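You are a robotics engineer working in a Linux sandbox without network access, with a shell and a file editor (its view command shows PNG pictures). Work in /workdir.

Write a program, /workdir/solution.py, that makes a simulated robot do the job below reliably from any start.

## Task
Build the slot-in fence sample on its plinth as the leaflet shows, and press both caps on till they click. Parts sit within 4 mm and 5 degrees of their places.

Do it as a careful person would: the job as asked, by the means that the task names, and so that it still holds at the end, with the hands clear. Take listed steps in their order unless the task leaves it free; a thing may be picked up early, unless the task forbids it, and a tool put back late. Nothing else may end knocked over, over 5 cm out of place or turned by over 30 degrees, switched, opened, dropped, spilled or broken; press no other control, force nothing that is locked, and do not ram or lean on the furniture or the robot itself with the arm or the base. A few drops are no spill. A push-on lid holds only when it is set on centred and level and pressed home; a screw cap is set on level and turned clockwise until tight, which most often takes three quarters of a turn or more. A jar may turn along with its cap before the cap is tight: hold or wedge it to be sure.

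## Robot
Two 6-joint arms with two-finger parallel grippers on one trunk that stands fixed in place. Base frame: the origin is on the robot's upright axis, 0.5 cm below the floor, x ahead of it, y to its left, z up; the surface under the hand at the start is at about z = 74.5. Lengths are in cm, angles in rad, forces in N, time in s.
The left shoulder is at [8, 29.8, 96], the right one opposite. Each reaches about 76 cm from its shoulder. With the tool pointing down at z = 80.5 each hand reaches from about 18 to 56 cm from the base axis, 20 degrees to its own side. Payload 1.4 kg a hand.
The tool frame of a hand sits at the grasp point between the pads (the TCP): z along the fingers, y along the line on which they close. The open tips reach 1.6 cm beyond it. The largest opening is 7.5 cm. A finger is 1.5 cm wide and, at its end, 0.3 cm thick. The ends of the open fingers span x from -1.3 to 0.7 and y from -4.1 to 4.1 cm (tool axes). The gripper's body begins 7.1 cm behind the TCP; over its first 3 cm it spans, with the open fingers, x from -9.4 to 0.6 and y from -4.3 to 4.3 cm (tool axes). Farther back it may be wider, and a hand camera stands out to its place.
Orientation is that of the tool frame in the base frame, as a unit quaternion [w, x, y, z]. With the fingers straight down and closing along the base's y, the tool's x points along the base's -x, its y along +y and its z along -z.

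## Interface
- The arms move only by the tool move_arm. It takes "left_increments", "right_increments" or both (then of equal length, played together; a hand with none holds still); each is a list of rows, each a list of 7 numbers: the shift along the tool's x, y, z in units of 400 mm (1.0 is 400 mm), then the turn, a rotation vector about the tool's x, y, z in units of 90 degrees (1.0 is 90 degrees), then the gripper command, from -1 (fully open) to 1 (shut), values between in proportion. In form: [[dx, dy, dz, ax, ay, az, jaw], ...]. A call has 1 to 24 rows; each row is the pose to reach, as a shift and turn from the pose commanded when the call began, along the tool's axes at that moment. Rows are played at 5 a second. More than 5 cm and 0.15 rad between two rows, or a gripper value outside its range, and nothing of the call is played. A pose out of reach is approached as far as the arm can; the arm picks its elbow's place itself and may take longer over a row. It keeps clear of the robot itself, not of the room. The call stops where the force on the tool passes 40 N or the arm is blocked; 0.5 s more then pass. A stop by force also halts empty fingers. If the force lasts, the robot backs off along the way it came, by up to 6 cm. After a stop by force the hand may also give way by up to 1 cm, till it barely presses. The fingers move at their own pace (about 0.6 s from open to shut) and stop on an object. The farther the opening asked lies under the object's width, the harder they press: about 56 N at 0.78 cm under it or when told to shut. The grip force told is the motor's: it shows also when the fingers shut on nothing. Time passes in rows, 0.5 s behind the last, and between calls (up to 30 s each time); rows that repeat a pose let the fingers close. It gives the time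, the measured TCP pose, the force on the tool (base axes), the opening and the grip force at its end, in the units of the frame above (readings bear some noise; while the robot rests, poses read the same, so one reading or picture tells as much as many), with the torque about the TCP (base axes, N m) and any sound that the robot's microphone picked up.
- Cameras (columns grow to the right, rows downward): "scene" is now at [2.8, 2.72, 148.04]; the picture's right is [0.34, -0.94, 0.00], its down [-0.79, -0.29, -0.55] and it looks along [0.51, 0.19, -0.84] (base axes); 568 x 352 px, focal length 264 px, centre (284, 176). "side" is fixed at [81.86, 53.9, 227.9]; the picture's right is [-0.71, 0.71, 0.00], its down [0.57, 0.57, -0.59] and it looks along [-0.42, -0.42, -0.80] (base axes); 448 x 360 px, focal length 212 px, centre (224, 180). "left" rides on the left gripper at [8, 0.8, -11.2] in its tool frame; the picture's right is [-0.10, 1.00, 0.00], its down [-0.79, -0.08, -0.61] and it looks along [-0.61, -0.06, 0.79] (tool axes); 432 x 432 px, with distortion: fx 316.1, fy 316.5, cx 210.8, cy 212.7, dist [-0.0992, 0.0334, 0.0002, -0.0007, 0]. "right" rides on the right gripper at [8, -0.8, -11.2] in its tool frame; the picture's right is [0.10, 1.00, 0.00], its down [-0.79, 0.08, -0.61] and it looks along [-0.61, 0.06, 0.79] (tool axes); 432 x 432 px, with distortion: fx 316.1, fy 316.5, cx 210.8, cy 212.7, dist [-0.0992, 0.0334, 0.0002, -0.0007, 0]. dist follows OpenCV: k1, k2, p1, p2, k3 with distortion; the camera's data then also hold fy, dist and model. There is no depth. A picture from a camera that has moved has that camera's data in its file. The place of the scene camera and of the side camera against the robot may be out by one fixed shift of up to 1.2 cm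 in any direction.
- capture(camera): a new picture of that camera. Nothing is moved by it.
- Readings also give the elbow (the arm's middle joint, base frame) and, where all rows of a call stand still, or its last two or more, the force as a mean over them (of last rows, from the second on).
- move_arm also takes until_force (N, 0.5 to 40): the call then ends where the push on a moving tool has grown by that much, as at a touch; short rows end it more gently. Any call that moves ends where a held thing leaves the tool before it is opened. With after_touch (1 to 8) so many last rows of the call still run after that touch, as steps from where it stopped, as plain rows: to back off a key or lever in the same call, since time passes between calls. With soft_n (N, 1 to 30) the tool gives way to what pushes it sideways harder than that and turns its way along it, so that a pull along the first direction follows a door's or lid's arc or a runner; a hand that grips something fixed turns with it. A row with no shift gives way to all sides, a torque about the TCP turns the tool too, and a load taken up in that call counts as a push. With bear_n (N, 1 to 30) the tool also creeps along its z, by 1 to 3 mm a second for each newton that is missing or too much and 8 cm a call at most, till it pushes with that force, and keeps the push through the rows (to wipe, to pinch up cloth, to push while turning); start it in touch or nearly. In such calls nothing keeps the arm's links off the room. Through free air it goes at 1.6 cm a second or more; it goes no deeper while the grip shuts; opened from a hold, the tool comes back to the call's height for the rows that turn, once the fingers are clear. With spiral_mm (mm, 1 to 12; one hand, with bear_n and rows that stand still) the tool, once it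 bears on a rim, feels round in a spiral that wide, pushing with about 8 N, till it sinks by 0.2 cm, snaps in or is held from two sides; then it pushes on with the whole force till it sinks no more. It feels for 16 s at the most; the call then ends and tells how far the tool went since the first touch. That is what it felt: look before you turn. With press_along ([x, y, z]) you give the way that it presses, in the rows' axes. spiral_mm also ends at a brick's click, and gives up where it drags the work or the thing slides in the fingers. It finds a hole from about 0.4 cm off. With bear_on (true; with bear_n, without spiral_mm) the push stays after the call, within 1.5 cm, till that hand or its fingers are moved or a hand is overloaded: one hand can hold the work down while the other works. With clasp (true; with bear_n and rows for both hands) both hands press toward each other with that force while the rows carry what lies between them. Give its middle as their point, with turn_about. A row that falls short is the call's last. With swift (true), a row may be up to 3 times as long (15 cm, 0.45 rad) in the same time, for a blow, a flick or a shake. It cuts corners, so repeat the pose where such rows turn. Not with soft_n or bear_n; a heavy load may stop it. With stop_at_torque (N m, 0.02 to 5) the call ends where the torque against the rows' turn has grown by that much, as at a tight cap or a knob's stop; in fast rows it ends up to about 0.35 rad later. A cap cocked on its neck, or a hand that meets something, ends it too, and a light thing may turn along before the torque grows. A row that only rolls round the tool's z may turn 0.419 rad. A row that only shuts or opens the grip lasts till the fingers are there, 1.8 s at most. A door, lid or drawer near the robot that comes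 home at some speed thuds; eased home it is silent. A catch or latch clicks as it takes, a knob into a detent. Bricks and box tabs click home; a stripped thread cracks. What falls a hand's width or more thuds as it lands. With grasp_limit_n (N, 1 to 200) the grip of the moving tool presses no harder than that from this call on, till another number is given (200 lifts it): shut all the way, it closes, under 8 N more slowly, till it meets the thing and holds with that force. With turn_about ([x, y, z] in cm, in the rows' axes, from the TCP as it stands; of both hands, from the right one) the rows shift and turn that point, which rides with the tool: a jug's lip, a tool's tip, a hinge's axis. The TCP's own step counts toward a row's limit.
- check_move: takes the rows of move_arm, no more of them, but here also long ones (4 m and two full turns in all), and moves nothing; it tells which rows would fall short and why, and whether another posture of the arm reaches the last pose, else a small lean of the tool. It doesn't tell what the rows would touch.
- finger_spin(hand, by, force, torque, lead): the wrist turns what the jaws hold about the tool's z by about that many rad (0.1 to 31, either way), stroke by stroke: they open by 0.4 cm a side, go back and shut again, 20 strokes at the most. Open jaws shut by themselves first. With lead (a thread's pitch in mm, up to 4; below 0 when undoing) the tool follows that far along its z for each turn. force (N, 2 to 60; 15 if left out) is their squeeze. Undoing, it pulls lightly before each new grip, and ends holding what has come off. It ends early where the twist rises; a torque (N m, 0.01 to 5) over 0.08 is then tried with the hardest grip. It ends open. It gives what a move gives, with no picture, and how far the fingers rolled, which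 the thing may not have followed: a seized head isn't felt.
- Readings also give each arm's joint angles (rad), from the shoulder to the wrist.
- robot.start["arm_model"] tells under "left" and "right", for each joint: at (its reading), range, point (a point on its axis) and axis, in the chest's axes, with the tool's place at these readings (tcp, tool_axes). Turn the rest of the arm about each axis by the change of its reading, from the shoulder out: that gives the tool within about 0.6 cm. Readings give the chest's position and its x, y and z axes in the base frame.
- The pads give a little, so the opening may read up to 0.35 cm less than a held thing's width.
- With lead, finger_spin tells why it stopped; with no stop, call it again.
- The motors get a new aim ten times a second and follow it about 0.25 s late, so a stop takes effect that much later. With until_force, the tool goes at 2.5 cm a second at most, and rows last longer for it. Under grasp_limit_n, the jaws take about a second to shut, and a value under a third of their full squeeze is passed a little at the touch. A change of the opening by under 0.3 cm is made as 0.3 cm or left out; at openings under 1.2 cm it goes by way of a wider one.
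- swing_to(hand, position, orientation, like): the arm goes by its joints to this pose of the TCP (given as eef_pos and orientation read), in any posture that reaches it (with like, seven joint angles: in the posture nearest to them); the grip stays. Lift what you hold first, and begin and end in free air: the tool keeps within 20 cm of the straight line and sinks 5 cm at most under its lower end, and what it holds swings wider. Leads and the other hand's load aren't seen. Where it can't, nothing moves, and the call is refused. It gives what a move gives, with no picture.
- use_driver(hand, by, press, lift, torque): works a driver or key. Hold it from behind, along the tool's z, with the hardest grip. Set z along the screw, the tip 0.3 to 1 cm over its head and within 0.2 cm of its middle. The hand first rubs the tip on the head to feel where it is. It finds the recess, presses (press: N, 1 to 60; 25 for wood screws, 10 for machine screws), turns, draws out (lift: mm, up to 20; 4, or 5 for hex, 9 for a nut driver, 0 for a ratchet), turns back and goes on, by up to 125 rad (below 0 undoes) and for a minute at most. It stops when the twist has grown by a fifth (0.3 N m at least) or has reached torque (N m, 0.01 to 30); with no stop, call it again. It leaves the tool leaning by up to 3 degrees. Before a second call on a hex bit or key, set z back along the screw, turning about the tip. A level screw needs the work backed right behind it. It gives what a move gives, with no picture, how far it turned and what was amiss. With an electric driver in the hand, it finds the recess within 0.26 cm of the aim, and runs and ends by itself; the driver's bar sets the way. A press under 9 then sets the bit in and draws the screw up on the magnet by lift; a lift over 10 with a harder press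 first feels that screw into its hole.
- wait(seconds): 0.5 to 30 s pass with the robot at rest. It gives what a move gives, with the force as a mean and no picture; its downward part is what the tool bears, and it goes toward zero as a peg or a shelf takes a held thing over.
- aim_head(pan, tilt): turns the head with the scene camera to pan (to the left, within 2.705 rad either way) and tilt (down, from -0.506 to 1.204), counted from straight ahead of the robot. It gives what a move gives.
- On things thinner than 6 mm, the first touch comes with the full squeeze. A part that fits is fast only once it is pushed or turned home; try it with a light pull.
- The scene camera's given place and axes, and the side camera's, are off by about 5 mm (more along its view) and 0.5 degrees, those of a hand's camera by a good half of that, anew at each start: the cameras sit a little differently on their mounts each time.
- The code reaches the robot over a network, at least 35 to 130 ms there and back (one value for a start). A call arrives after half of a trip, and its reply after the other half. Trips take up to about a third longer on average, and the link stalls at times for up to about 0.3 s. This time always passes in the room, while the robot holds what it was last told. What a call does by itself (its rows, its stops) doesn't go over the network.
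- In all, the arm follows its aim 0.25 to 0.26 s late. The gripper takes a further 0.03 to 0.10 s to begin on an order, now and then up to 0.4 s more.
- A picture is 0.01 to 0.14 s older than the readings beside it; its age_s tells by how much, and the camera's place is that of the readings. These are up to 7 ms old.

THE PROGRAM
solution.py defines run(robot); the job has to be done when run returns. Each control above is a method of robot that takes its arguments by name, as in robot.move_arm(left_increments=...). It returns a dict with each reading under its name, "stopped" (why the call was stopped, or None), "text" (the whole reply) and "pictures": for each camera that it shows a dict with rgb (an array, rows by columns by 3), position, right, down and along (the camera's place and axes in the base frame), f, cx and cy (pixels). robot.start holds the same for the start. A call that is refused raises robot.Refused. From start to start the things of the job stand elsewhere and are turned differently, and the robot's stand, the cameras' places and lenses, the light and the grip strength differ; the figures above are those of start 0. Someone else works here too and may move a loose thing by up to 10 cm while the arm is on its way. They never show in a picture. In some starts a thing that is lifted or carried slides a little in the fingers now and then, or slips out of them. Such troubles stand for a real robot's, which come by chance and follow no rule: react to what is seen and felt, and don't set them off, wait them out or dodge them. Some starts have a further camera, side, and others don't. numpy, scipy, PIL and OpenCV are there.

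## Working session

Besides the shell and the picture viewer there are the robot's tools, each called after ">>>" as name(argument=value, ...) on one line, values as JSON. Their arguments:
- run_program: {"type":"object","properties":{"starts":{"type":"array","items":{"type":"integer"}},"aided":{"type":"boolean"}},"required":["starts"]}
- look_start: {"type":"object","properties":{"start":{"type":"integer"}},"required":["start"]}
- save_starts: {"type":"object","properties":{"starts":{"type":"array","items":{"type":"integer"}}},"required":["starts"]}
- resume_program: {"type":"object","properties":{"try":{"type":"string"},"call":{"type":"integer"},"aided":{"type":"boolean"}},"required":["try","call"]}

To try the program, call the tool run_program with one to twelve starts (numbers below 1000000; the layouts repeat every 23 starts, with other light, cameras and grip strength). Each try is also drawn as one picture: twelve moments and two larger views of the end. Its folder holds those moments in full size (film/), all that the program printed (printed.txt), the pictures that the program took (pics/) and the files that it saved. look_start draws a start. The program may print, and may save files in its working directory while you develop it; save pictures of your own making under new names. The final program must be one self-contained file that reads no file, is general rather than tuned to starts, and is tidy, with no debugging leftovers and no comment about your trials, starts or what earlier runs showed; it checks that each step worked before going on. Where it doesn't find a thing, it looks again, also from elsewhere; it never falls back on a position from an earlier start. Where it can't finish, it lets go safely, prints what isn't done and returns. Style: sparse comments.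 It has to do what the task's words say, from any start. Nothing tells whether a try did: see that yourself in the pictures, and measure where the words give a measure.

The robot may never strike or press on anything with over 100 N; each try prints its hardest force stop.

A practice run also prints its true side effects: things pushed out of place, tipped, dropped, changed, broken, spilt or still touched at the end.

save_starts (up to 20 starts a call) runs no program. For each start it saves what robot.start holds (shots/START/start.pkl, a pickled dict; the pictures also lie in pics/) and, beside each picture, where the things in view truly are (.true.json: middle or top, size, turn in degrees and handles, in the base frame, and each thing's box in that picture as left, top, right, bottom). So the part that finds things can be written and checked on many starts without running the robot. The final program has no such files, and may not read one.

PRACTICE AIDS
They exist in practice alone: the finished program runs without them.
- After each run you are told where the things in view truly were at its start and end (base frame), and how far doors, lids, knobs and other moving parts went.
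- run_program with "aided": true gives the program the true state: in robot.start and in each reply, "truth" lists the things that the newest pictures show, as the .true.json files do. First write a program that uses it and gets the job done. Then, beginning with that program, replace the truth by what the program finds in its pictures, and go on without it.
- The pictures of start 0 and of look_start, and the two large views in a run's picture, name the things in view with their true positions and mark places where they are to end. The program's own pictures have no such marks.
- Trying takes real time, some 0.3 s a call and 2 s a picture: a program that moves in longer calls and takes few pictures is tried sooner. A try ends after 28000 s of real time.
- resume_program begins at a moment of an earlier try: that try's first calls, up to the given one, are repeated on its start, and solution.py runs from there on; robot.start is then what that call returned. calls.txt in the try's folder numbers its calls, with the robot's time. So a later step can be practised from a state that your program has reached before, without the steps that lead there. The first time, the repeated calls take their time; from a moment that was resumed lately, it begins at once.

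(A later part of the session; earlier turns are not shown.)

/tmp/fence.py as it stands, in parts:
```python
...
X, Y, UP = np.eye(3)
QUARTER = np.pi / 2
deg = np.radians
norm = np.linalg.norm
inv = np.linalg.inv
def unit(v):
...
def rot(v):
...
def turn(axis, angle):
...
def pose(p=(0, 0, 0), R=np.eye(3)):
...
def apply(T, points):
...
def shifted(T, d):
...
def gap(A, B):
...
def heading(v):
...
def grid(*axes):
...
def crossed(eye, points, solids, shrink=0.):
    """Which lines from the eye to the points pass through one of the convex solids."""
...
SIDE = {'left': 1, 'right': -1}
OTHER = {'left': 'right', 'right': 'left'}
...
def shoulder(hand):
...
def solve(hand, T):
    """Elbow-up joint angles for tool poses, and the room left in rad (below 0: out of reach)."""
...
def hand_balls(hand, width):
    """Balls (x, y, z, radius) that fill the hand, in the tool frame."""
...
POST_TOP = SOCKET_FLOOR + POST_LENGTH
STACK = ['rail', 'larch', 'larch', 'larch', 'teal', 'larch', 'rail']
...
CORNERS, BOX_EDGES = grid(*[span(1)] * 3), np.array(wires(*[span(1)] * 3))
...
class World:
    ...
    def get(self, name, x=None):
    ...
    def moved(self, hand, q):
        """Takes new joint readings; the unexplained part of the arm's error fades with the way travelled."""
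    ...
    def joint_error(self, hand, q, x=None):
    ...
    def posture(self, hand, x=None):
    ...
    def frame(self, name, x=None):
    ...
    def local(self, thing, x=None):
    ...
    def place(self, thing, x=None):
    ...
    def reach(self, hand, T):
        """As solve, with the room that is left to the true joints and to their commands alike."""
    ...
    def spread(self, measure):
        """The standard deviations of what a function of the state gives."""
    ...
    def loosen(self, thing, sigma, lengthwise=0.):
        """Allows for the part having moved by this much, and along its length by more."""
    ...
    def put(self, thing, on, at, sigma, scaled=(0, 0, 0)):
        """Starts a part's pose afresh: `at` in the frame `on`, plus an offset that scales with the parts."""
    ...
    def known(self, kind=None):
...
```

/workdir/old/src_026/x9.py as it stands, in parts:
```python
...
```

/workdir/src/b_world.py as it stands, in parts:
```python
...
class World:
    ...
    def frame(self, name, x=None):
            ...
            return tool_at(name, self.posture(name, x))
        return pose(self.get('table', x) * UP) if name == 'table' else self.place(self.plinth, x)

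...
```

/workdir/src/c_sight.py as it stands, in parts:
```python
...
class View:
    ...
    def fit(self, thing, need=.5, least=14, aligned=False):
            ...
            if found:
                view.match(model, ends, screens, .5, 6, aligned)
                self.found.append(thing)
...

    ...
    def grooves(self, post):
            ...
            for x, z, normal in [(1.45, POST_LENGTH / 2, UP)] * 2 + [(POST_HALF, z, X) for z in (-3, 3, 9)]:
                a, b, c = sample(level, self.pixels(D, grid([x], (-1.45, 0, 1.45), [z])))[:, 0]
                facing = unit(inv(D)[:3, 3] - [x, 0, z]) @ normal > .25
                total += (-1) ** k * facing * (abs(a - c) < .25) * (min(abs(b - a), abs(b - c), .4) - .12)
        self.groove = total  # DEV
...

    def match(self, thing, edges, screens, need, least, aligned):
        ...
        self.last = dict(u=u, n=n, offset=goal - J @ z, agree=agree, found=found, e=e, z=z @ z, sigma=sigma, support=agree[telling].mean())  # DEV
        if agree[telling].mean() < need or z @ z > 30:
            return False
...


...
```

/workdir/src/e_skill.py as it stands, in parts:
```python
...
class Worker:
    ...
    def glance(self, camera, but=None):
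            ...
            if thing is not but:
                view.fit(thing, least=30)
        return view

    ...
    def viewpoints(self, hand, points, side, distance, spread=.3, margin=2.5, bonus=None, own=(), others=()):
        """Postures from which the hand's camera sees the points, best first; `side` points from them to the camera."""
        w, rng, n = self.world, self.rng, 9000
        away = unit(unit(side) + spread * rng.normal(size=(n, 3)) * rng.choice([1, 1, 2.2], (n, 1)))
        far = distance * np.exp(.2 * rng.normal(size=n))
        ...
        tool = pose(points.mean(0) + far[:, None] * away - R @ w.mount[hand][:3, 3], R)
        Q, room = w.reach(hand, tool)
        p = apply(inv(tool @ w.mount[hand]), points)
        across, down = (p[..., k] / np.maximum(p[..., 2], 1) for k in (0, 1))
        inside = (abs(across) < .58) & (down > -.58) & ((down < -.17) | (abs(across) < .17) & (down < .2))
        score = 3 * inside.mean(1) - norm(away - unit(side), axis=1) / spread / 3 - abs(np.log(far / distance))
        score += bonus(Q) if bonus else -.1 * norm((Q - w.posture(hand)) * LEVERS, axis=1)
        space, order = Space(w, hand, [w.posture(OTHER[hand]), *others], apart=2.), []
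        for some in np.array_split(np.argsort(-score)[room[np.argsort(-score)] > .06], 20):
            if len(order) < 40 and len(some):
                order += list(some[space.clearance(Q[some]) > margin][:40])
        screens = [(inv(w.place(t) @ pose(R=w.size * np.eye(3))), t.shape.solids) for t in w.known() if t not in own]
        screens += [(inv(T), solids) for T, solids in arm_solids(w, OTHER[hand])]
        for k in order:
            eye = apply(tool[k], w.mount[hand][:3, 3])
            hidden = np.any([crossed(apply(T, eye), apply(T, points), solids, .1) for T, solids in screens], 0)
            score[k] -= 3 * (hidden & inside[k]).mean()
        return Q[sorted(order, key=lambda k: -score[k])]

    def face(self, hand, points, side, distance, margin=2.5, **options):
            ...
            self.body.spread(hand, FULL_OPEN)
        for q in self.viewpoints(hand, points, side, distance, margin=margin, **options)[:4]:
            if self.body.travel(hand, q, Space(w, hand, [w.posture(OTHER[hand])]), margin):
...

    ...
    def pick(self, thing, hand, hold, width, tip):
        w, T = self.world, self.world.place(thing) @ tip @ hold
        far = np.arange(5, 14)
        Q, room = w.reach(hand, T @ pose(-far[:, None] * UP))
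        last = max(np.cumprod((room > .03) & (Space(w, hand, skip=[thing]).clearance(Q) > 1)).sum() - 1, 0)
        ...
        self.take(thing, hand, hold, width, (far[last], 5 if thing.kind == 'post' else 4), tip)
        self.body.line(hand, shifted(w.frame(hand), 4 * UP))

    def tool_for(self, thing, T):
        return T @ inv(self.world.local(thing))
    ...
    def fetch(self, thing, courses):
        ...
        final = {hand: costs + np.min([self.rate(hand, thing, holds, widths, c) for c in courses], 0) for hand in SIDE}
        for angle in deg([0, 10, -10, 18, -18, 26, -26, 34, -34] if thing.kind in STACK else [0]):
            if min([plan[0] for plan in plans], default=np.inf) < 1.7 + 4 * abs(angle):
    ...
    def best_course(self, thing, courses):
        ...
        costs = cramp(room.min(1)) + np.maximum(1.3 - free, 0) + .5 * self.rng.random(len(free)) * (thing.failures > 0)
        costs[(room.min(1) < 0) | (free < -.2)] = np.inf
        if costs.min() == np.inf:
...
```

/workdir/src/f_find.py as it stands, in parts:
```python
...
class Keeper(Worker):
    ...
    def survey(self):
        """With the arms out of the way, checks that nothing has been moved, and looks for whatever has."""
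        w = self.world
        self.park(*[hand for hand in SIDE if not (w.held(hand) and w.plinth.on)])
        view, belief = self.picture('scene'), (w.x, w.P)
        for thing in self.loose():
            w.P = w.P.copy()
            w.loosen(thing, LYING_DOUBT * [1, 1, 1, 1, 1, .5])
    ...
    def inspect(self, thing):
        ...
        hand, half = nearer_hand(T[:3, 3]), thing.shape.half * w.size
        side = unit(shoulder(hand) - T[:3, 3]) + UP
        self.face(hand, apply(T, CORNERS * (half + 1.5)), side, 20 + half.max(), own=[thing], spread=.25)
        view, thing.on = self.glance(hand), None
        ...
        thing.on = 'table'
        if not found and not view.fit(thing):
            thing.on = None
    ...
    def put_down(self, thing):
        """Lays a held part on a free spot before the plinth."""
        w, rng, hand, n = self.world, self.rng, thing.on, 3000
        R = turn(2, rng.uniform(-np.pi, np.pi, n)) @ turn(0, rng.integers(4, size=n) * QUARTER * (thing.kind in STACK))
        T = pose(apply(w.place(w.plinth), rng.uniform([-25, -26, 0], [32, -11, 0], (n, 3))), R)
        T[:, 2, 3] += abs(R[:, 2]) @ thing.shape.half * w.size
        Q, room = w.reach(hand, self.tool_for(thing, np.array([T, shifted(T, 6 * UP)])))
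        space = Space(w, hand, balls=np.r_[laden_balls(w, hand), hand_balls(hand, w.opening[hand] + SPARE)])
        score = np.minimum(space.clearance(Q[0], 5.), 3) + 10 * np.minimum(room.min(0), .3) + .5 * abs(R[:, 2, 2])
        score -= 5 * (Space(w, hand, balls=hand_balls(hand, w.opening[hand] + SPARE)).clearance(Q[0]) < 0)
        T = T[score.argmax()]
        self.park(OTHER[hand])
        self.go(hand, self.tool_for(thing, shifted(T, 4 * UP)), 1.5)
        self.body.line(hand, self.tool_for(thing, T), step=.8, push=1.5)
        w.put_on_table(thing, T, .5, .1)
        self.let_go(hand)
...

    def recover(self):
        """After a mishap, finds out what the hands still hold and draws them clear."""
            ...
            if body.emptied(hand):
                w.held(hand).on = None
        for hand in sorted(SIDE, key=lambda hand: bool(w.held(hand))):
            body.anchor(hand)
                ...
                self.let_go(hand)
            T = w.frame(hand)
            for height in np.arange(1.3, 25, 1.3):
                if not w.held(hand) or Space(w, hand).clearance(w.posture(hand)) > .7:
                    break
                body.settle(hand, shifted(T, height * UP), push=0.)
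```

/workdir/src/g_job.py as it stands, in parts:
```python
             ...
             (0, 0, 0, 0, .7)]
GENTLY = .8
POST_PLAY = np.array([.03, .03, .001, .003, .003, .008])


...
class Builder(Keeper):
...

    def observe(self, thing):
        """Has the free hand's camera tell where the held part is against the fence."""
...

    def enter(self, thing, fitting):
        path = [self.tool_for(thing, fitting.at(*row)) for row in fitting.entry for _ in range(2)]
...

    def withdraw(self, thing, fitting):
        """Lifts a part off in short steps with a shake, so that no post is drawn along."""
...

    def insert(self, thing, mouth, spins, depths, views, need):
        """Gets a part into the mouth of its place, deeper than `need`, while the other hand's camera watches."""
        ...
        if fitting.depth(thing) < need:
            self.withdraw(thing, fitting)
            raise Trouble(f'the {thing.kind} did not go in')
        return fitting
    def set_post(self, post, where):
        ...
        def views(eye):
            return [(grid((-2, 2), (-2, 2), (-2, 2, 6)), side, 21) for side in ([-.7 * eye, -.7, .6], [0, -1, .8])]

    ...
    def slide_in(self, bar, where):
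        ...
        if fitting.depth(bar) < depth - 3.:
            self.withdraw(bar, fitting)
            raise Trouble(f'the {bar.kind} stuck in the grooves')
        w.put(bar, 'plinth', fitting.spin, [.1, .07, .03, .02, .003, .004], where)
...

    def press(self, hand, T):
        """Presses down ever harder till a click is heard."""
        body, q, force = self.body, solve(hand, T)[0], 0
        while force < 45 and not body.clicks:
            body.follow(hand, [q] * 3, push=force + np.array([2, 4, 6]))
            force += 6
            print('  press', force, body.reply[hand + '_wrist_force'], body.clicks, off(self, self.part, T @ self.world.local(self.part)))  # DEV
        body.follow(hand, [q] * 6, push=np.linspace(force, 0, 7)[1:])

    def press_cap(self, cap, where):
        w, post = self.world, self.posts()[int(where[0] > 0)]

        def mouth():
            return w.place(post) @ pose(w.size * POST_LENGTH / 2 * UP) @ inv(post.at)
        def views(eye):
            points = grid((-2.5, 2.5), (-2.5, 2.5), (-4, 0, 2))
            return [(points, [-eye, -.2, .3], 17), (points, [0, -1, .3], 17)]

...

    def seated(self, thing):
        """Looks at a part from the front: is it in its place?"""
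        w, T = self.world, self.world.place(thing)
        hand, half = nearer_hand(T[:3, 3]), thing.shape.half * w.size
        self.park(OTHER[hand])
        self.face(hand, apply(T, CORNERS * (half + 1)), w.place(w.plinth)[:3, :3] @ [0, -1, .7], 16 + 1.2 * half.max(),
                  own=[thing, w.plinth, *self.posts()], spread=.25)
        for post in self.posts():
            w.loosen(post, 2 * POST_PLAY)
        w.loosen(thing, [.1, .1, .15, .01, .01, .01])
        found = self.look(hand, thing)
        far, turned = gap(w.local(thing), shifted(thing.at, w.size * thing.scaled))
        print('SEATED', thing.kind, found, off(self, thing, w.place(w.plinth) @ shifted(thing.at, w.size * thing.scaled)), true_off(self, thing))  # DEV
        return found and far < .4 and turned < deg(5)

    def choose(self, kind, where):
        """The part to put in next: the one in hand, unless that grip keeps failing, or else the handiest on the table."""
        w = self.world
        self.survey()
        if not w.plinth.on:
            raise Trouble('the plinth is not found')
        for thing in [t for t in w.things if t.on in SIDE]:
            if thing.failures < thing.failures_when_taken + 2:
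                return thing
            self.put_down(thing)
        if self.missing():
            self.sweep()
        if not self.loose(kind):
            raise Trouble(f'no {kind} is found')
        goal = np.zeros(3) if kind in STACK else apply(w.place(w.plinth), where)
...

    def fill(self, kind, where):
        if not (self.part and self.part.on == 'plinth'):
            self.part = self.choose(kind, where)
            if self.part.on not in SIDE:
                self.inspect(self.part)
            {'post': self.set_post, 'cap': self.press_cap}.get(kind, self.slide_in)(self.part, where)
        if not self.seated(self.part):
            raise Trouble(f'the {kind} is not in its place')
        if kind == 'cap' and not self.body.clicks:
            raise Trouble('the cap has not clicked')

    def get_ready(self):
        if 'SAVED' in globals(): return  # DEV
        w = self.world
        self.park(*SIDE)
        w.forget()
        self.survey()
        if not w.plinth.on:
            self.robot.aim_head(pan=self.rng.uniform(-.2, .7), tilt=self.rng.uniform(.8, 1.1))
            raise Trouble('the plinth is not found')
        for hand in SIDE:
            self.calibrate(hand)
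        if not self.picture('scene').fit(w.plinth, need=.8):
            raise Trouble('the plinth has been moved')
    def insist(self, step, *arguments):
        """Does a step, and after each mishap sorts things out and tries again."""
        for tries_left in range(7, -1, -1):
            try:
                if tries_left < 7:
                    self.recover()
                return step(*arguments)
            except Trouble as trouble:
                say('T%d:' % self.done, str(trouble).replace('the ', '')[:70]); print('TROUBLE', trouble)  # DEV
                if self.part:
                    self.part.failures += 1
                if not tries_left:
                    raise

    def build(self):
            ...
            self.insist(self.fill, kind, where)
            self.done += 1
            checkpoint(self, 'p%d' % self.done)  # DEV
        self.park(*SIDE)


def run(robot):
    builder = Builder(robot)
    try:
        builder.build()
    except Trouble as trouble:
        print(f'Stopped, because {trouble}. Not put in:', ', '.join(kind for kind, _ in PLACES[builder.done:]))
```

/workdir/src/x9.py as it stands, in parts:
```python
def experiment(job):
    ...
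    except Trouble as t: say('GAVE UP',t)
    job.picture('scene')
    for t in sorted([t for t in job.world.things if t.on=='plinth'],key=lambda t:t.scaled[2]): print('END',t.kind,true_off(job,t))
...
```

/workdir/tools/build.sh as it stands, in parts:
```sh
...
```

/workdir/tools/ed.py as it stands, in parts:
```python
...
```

```bash
cd /workdir/tools && grep -B5 -A3 'held thing left' ../runs/025_start0/dev.txt | grep -v '  look' | sed -E 's/ +/ /g' | cut -c1-110; grep -E '^ *(32[01]|33[34]|38[45]|40[34])\b' ../runs/025_start0/calls.txt | cut -c1-140
```

```text
inspect larch off mm [-1.98 -2.81 -0.02] deg [-0. 0.03 0.13] 
fetch larch [45.09 58.4 76.03] cost 1.39 left tip -0 None
 took larch left off [0.06 0.11 0.01] opening 1.71 1.6613742839915542
 ! 321 stopped in row 6 (left hand): the held thing left the tool; the commanded pose is now the measured one 
TROUBLE the left arm was stopped: stopped in row 6 (left hand): the held thing left the tool; the commanded po
 seek larch [46.64 60.83 76.03] 0.82 table [ 0. 1. -0.]
inspect larch off mm [-1.75 0.01 2.84] deg [-0. 0.03 -0.01] 
fetch larch [46.74 61.43 75.44] cost 2.29 left tip -0 None
 took larch left off [ 0.02 -0.03 -0.16] opening 2.87 2.8409664977859954
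 ! 334 stopped in row 4 (left hand): the held thing left the tool; the commanded pose is now the measured one 
TROUBLE the left arm was stopped: stopped in row 4 (left hand): the held thing left the tool; the commanded po
 seek larch [46.84 60.46 76.02] 0.83 table [0. 1. 0.]
--
inspect rail off mm [-0.68 0.76 -0.02] deg [ 0. -0. 0.23] 
fetch rail [35.39 51.68 75.43] cost 1.42 left tip -0 None
 took rail left off [-0.07 0.01 -0.13] opening 1.71 1.6602701892416623
 ! 385 stopped in row 4 (left hand): the held thing left the tool; the commanded pose is now the measured one 
TROUBLE the left arm was stopped: stopped in row 4 (left hand): the held thing left the tool; the commanded po
 seek rail [35. 51.82 75.43] 0.64 table [ 0. -0. 1.]
--
inspect rail off mm [50.01 0.14 0. ] deg [-0. 0. 0.13] 
fetch rail [34.96 52.03 75.42] cost 1.43 left tip -0 None
 took rail left off [ 0.09 0.03 -0.17] opening 1.71 1.6605210875843355
 ! 404 stopped in row 4 (left hand): the held thing left the tool; the commanded pose is now the measured one 
TROUBLE the left arm was stopped: stopped in row 4 (left hand): the held thing left the tool; the commanded po
 seek rail [36.45 46.55 75.42] 0.40 table [-0. -0. 1.]
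320 727.7 s move_arm
321 729.8 s move_arm
333 750.1 s move_arm
334 751.7 s move_arm
384 848.4 s move_arm
385 849.6 s move_arm
403 881.8 s move_arm
404 883.4 s move_arm
```

```bash
cd /workdir/tools && export OMP_NUM_THREADS=1 && python - <<'E'
from ed import sub
sub('c_sight.py',"view.match(model, ends, screens, .5, 6, aligned)","view.match(model, ends, screens, need, 6, aligned)",
"if agree[telling].mean() < need or z @ z > 30:","if agree[telling].mean() < max(need, .45 + z @ z / 60):",
"""                a, b, c = sample(level, self.pixels(D, grid([x], (-1.45, 0, 1.45), [z])))[:, 0]
                facing = unit(inv(D)[:3, 3] - [x, 0, z]) @ normal > .25
""","""                u = self.pixels(D, grid([x], (-1.45, 0, 1.45), [z]))
                a, b, c = sample(level, u)[:, 0]
                facing = unit(inv(D)[:3, 3] - [x, 0, z]) @ normal > .25 and (u > 0).all() and (u < self.extent).all()
""")
sub('e_skill.py',"""        inside = (abs(across) < .58) & (down > -.58) & ((down < -.17) | (abs(across) < .17) & (down < .2))
        score = 3 * inside.mean(1) - norm(away - unit(side), axis=1) / spread / 3 - abs(np.log(far / distance))
        score += bonus(Q) if bonus else -.1 * norm((Q - w.posture(hand)) * LEVERS, axis=1)
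        space, order = Space(w, hand, [w.posture(OTHER[hand]), *others], apart=2.), []
        for some in np.array_split(np.argsort(-score)[room[np.argsort(-score)] > .06], 20):
            if len(order) < 40 and len(some):
                order += list(some[space.clearance(Q[some]) > margin][:40])
        screens = [(inv(w.place(t) @ pose(R=w.size * np.eye(3))), t.shape.solids) for t in w.known() if t not in own]
        screens += [(inv(T), solids) for T, solids in arm_solids(w, OTHER[hand])]
        for k in order:
            eye = apply(tool[k], w.mount[hand][:3, 3])
            hidden = np.any([crossed(apply(T, eye), apply(T, points), solids, .1) for T, solids in screens], 0)
            score[k] -= 3 * (hidden & inside[k]).mean()
        return Q[sorted(order, key=lambda k: -score[k])]
""","""        seen = (abs(across) < .58) & (down > -.58) & ((down < -.17) | (abs(across) < .17) & (down < .2))
        screens = [(inv(w.place(t) @ pose(R=w.size * np.eye(3))), t.shape.solids) for t in w.known() if t not in own]
        for T, solids in screens + [(inv(T), solids) for T, solids in arm_solids(w, OTHER[hand])]:
            eyes = apply(T, apply(tool, w.mount[hand][:3, 3]))
            seen &= ~np.array([crossed(point, eyes, solids, .1) for point in apply(T, points)]).T
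        score = 4 * seen.mean(1) - norm(away - unit(side), axis=1) / spread / 3 - abs(np.log(far / distance))
        score += bonus(Q) if bonus else -.1 * norm((Q - w.posture(hand)) * LEVERS, axis=1)
        space = Space(w, hand, [w.posture(OTHER[hand]), *others], apart=2.)
        for some in np.array_split(Q[np.argsort(-score)], len(Q) // 60 + 1):
            yield from some[space.clearance(some) > margin]
""","""        Q, room = w.reach(hand, tool)
        p = apply(inv(tool @ w.mount[hand]), points)
""","""        Q, room = w.reach(hand, tool)
        Q, tool, away, far = (each[room > .06] for each in (Q, tool, away, far))
        p = apply(inv(tool @ w.mount[hand]), points)
""","w, rng, n = self.world, self.rng, 9000\n        away","w, rng, n = self.world, self.rng, 20000\n        away",
"for q in self.viewpoints(hand, points, side, distance, margin=margin, **options)[:4]:","for q in itertools.islice(self.viewpoints(hand, points, side, distance, margin=margin, **options), 4):",
"(free < -.2)] = np.inf","(free < -.6)] = np.inf")
E
cat > w2.py <<'E'
from lib import *
from multiprocessing import Pool
View.snap=lambda s,thing,e,u,n,o,r:(np.zeros(len(e)),np.ones(len(e),bool))
View.coarse=lambda s,thing,L,m:np.zeros(len(L))
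def glance(w,v):
    for t in w.known('plinth')+[t for t in w.known('post') if t.on=='plinth']: v.fit(t,least=int(sys.argv[2]))
def rel(w,t,x=None): return (inv(w.place(w.plinth,x))@w.place(t,x))[...,:3,3]
def views(eye):
    if sys.argv[1]=='0':
        points = grid(-eye * np.array([12, 9, -9]), (-2, 2), (-2, 2))
        return [(points, [-eye, 0, .7], 29), (points, [-.7 * eye, -1, .5], 29)]
    points = grid(-eye * np.array([12, 8, -9]), (-2, 2), (-4, 3))
    return [(points, [-eye, 0, .7], 29), (points[:8], [-.7 * eye, -1, .4], 22),(points[:8], [0, -1, 0], 20),(points[:8], [-.3*eye, 0, 1], 20)]
def one(a):
    run,ks,ls=a; job,w=job_of(ls[0]); h=ls[0]['cam']; t=w.held(h); eye=OTHER[h]; M=job.slot(POST_TOP); T=w.frame(h); n=len([b for b in w.things if b.on=='plinth'])-2
    v=View(w,h,decode(ls[0]['pic'])); glance(w,v); v.fit(t)
    spin=pose(R=turn(2,np.pi*(w.place(t)[:3,0]@M[:3,0]<0)))
    ahead=[solve(h,job.tool_for(t,shifted(M,d*UP)@spin))[0] for d in np.linspace(1.5,LEVELS[n]+2.2-POST_TOP,3)]; out=[]; t0=time.time()
    for points,side,dist in views(SIDE[eye]):
        q=next(job.viewpoints(eye,apply(M,points*w.size),M[:3,:3]@side,dist,spread=.25,own=[t,w.plinth,*job.posts()],others=ahead),None)
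        if q is not None:
            w.moved(eye,q-w.joint_error(eye,q)); v=View(w,eye,decode(ls[1]['pic'])); glance(w,v); v.fit(t)
        out.append(w.spread(lambda x:rel(w,t,x)).max())
    return out+[time.time()-t0]
C=[a for a in pickle.load(open('watch.pkl','rb')) if world_of(a[2][0]).held(a[2][0]['cam']).kind in STACK]
with Pool(2) as P: R=np.array(P.map(one,C))
print(np.percentile(R,[25,50,75,90,97,100],axis=0))
E
python w2.py 0 30; python w2.py 1 20
```

```text
[[0.094 0.054 0.734]
 [0.151 0.06  0.768]
 [0.202 0.069 0.799]
 [0.258 0.077 0.822]
 [0.298 0.12  0.831]
 [0.326 0.164 0.891]]
[[0.084 0.053 0.049 0.049 1.318]
 [0.155 0.058 0.054 0.053 1.354]
 [0.212 0.067 0.06  0.059 1.397]
 [0.238 0.072 0.064 0.062 1.475]
 [0.316 0.167 0.072 0.072 1.926]
 [0.369 0.368 0.075 0.074 2.52 ]]
```

```bash
cd /workdir/tools && export OMP_NUM_THREADS=1 && python - <<'E'
from ed import sub
sub('e_skill.py',"view.fit(thing, least=30)\n        return view","view.fit(thing, least=24)\n        return view",
"""        self.body.line(hand, shifted(w.frame(hand), 4 * UP))

""","""        self.lift_clear(hand) if fitted else self.body.line(hand, shifted(w.frame(hand), 4 * UP))

    def lift_clear(self, hand):
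        \"\"\"Lifts the held part free in short steps with a shake, so that no post is drawn along.\"\"\"
        w, T = self.world, self.world.frame(hand)
        for height in np.arange(1.2, 25, 1.2):
            if Space(w, hand).clearance(w.posture(hand)) > .7:
                break
            self.body.settle(hand, shifted(T, height * UP), push=0.)

""","""        w, T = self.world, self.world.place(thing) @ tip @ hold
        far = np.arange(5, 14)
""","""        w, T = self.world, self.world.place(thing) @ tip @ hold
        far, fitted = np.arange(5, 14), thing.on == 'plinth'
""","if thing.kind in STACK else [0]):","if thing.kind in STACK and thing.on == 'table' else [0]):")
sub('f_find.py',"""        side = unit(shoulder(hand) - T[:3, 3]) + UP
        self.face(hand, apply(T, CORNERS""","""        side = unit(shoulder(hand) - T[:3, 3]) + UP + self.rng.normal(size=3) * [.6, .6, 0] * (thing.failures > 0)
        self.face(hand, apply(T, CORNERS""",
"if not found and not view.fit(thing):","if not (found or view.fit(thing)) or thing.kind == 'post' and view.grooves(thing) < .5:",
"""        R = turn(2, rng.uniform(-np.pi, np.pi, n)) @ turn(0, rng.integers(4, size=n) * QUARTER * (thing.kind in STACK))
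        T = pose(apply(w.place(w.plinth), rng.uniform([-25, -26, 0], [32, -11, 0], (n, 3))), R)
        T[:, 2, 3] += abs(R[:, 2]) @ thing.shape.half * w.size
        Q, room = w.reach(hand, self.tool_for(thing, np.array([T, shifted(T, 6 * UP)])))
        space = Space(w, hand, balls=np.r_[laden_balls(w, hand), hand_balls(hand, w.opening[hand] + SPARE)])
        score = np.minimum(space.clearance(Q[0], 5.), 3) + 10 * np.minimum(room.min(0), .3) + .5 * abs(R[:, 2, 2])
        score -= 5 * (Space(w, hand, balls=hand_balls(hand, w.opening[hand] + SPARE)).clearance(Q[0]) < 0)
        T = T[score.argmax()]
""","""        tilt = rng.normal(size=(n, 3)) * {'post': 0, 'cap': [.3, .3, 0]}.get(thing.kind, [2, 0, 0])
        R = turn(2, rng.uniform(-np.pi, np.pi, n)) @ rot(tilt)
        T = pose(apply(w.place(w.plinth), rng.uniform([-30, -26, 0], [34, 0, 0], (n, 3))), R)
        T[:, 2, 3] += abs(R[:, 2]) @ thing.shape.half * w.size
        Q, room = w.reach(hand, self.tool_for(thing, np.array([T, shifted(T, 6 * UP)])))
        opened = hand_balls(hand, w.opening[hand] + SPARE)
        free = Space(w, hand, balls=np.r_[laden_balls(w, hand), opened]).clearance(Q[0], 5.)
        score = np.minimum(free, 4) - 2 * cramp(room.min(0)) + 8 * abs(R[:, 2]).max(1) + .5 * abs(R[:, 2, 2])
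        T = T[(score - 20 * (Space(w, hand, balls=opened).clearance(Q[0]) < .2)).argmax()]
""","w.put_on_table(thing, T, .5, .1)","w.put_on_table(thing, pose(T[:3, 3], turn(2, heading(T[:3, 0]))), .8, .1)",
"self.world, self.rng, thing.on, 3000","self.world, self.rng, thing.on, 12000",
"""            T = w.frame(hand)
            for height in np.arange(1.3, 25, 1.3):
                if not w.held(hand) or Space(w, hand).clearance(w.posture(hand)) > .7:
                    break
                body.settle(hand, shifted(T, height * UP), push=0.)
""","""            if w.held(hand):
                self.lift_clear(hand)
""","""                w.held(hand).on = None
""","""                self.lose(w.held(hand))
""","""    def recover(self):""","""    def lose(self, thing):
        thing.on = None

    def recover(self):""")
s=open('/workdir/src/g_job.py').read()
a=s.index("    def observe(self, thing):"); b=s.index("    def enter(")
s=s[:a]+'''    def observe(self, camera, thing):
        """Whether a picture shows both the held part and some of the fence, which tells the one against the other."""
        view = self.glance(camera)
        if view.fit(thing) is False:
            self.world.loosen(thing, 4 * HELD_DOUBT, .8)
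            view.fit(thing, need=.7)
        return thing in view.found[1:]

    def watch(self, thing, mouth, views, ahead):
        """Looks from one side after another till it is well known where the part is over its place."""
        w, eye, seen = self.world, OTHER[thing.on], False
        w.loosen(thing, HELD_DOUBT, .4)
        for post in self.posts():
            w.loosen(post, POST_PLAY)
        before = inv(mouth()) @ w.place(thing)  # DEV
        self.observe(thing.on, thing)
        for points, side, distance in views(SIDE[eye]):
            with contextlib.suppress(Trouble):
                self.face(eye, apply(mouth(), points * w.size), mouth()[:3, :3] @ side, distance,
                          spread=.25, own=[thing, w.plinth, *self.posts()], others=ahead)
                seen |= self.observe(eye, thing)
            if self.body.unsure or self.body.emptied(thing.on):
                raise Trouble('something went amiss while looking')
            doubt = w.spread(lambda x: (inv(w.place(w.plinth, x)) @ w.place(thing, x))[..., :3, 3]).max()
            print('  obs', seen, '%.2f' % doubt, off(self, thing, mouth() @ before)); before = inv(mouth()) @ w.place(thing)  # DEV
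            if seen and doubt < .08:
                return
        if not seen or doubt > .3:
            raise Trouble(f'the {thing.kind} is not made out over its place')

'''+s[b:]
a=s.index("    def withdraw("); b=s.index("    def insert(")
s=s[:a]+s[b:]
a=s.index("    def press(self"); b=s.index("    def press_cap(")
s=s[:a]+'''    def press(self, hand, T):
        """Presses down ever harder till a click is heard."""
        body, q, force = self.body, solve(hand, T)[0], 0
        with contextlib.suppress(Trouble):
            while force < 45 and not body.clicks:
                body.follow(hand, [q] * 3, push=force + np.array([2, 4, 6]))
                force += 6
                print('  press', force, body.reply[hand + '_wrist_force'], body.clicks, off(self, self.part, T @ self.world.local(self.part)))  # DEV
            body.follow(hand, [q] * 6, push=np.linspace(force, 0, 7)[1:])
        if not body.clicks:
            raise Trouble('the cap has not clicked')

'''+s[b:]
a=s.index("    def seated(self"); b=s.index("    def choose(")
s=s[:a]+'''    def seated(self, thing):
        """Looks at a part from the front. True: it is in its place. False: it is near it. None: it is not there."""
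        w, T = self.world, self.world.place(thing)
        hand, half = nearer_hand(T[:3, 3]), thing.shape.half * w.size
        side = w.place(w.plinth)[:3, :3] @ [self.rng.uniform(-.6, .6) * (thing.failures > 0), -1, .7]
        self.park(OTHER[hand])
        self.face(hand, apply(T, CORNERS * (half + 1)), side, 16 + 1.2 * half.max(), own=[thing, w.plinth, *self.posts()], spread=.25)
        for post in self.posts():
            w.loosen(post, 2 * POST_PLAY)
        view = self.glance(hand, thing)
        for doubt, need in ((SEATED_DOUBT, .6), (8 * SEATED_DOUBT, .8)):
            w.loosen(thing, doubt)
            if view.fit(thing, need):
                if thing.kind == 'post' and view.grooves(thing) < -.4:
                    w.x[thing.slot][5] += QUARTER
                far, turned = gap(w.local(thing), shifted(thing.at, w.size * thing.scaled))
                print('SEATED', thing.kind, need, off(self, thing, w.place(w.plinth) @ shifted(thing.at, w.size * thing.scaled)), true_off(self, thing), getattr(view, 'groove', ''))  # DEV
                return bool(far < .4 and turned < deg(5))
        return None

    def lose(self, thing):
        """A part that slips out right over its place may have fallen into it."""
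        w, where = self.world, PLACES[self.done][1]
        T = inv(w.place(w.plinth)) @ w.place(thing)
        thing.on = None
        if norm(T[:2, 3] - w.size * where[:2]) < 2:
            w.put(thing, 'plinth', pose(R=turn(2, QUARTER * round(heading(T[:3, 0]) / QUARTER))), SEATED_DOUBT, where)

'''+s[b:]
a=s.index("    def fill(self"); b=s.index("    def get_ready(")
s=s[:a]+'''    def fill(self, kind, where):
        \"\"\"Puts a part in its place. One that was left there and sits badly is taken out and put in anew.\"\"\"
        self.survey()
        if not self.world.plinth.on:
            raise Trouble('the plinth is not found')
        if self.part and self.part.on == 'plinth':
            seated = self.seated(self.part)
            if seated and (kind != 'cap' or self.body.clicks):
                return
            if kind == 'cap' and self.body.clicks:
                raise Trouble('the cap has clicked but is not seen in its place')
            if seated is None:
                self.part.on = None
                self.survey()
        if not (self.part and self.part.on == 'plinth'):
            self.part = self.choose(kind, where)
        if self.part.on == 'table':
            self.inspect(self.part)
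        {'post': self.set_post, 'cap': self.press_cap}.get(kind, self.slide_in)(self.part, where)
        if not self.seated(self.part):
            raise Trouble(f'the {kind} is not in its place')

'''+s[b:]
open('/workdir/src/g_job.py','w').write(s)
sub('g_job.py',"""        w = self.world
        self.survey()
        if not w.plinth.on:
            raise Trouble('the plinth is not found')
        for thing in [t""","""        w = self.world
        for thing in [t""",
"""            self.withdraw(thing, fitting)
""","","""            self.withdraw(bar, fitting)
""","",
"POST_PLAY = np","SEATED_DOUBT = np.array([.1, .1, .15, .01, .01, .01])\nPOST_PLAY = np",
"""            points = grid(-eye * np.array([12, 9, -9]), (-2, 2), (-2, 2))
            return [(points, [-eye, 0, .7], 29), (points, [-.7 * eye, -1, .5], 29)]""",
"""            points = grid(-eye * np.array([12, 8, -9]), (-2, 2), (-3, 3))
            return [(points, [-eye, 0, .7], 29), (points, [-.7 * eye, -1, .5], 27), (points[:8], [0, -1, 0], 20)]""",
"for side in ([-.7 * eye, -.7, .6], [0, -1, .8])]","for side in ([-.7 * eye, -.7, .6], [0, -1, .8], [-eye, 0, .8])]",
"return [(points, [-eye, -.2, .3], 17), (points, [0, -1, .3], 17)]","return [(points, side, 17) for side in ([-eye, -.2, .3], [0, -1, .3])]",
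"""            self.done += 1
            checkpoint(self, 'p%d' % self.done)  # DEV
        self.park(*SIDE)
""","""            self.done += 1
            checkpoint(self, 'p%d' % self.done)  # DEV

    def clear_away(self):
        for hand in SIDE:
            if self.world.held(hand):
                self.put_down(self.world.held(hand))
        self.park(*SIDE)
""","""        print(f'Stopped, because {trouble}. Not put in:', ', '.join(kind for kind, _ in PLACES[builder.done:]))
""","""        print(f'Stopped, because {trouble}. Not put in:', ', '.join(kind for kind, _ in PLACES[builder.done:]))
    try:
        builder.insist(builder.clear_away)
    except Trouble as trouble:
        print(f'The hands are not clear, because {trouble}.')
""","""        for tries_left in range(7, -1, -1):
            try:
                if tries_left < 7:
                    self.recover()
                return step(*arguments)
            except Trouble as trouble:
                say('T%d:' % self.done, str(trouble).replace('the ', '')[:70]); print('TROUBLE', trouble)  # DEV
                if self.part:
                    self.part.failures += 1
                if not tries_left:
                    raise
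""","""        for _ in range(TRIES):
            try:
                return step(*arguments)
            except Trouble as trouble:
                last = trouble
                say('T%d:' % self.done, str(trouble).replace('the ', '')[:70]); print('TROUBLE', trouble)  # DEV
            if self.part:
                self.part.failures += 1
            with contextlib.suppress(Trouble):
                self.recover()
        raise last
""","GENTLY = .8\n","GENTLY = .8\nTRIES = 10\n")
sub('x9.py',"""    job.picture('scene')""","""    job.insist(job.clear_away)
    job.picture('scene')""")
E
./build.sh src/x9.py
```

```text
1816 solution.py
```

```bash
cd /workdir/tools && python - <<'E'
from ed import sub
sub('b_world.py',"return pose(self.get('table', x) * UP) if name == 'table' else self.place(self.plinth, x)","return self.place(self.plinth, x) if name == 'plinth' else pose(self.get('table', x) * UP)")
E
./build.sh src/x9.py
```

```text
1816 solution.py
```

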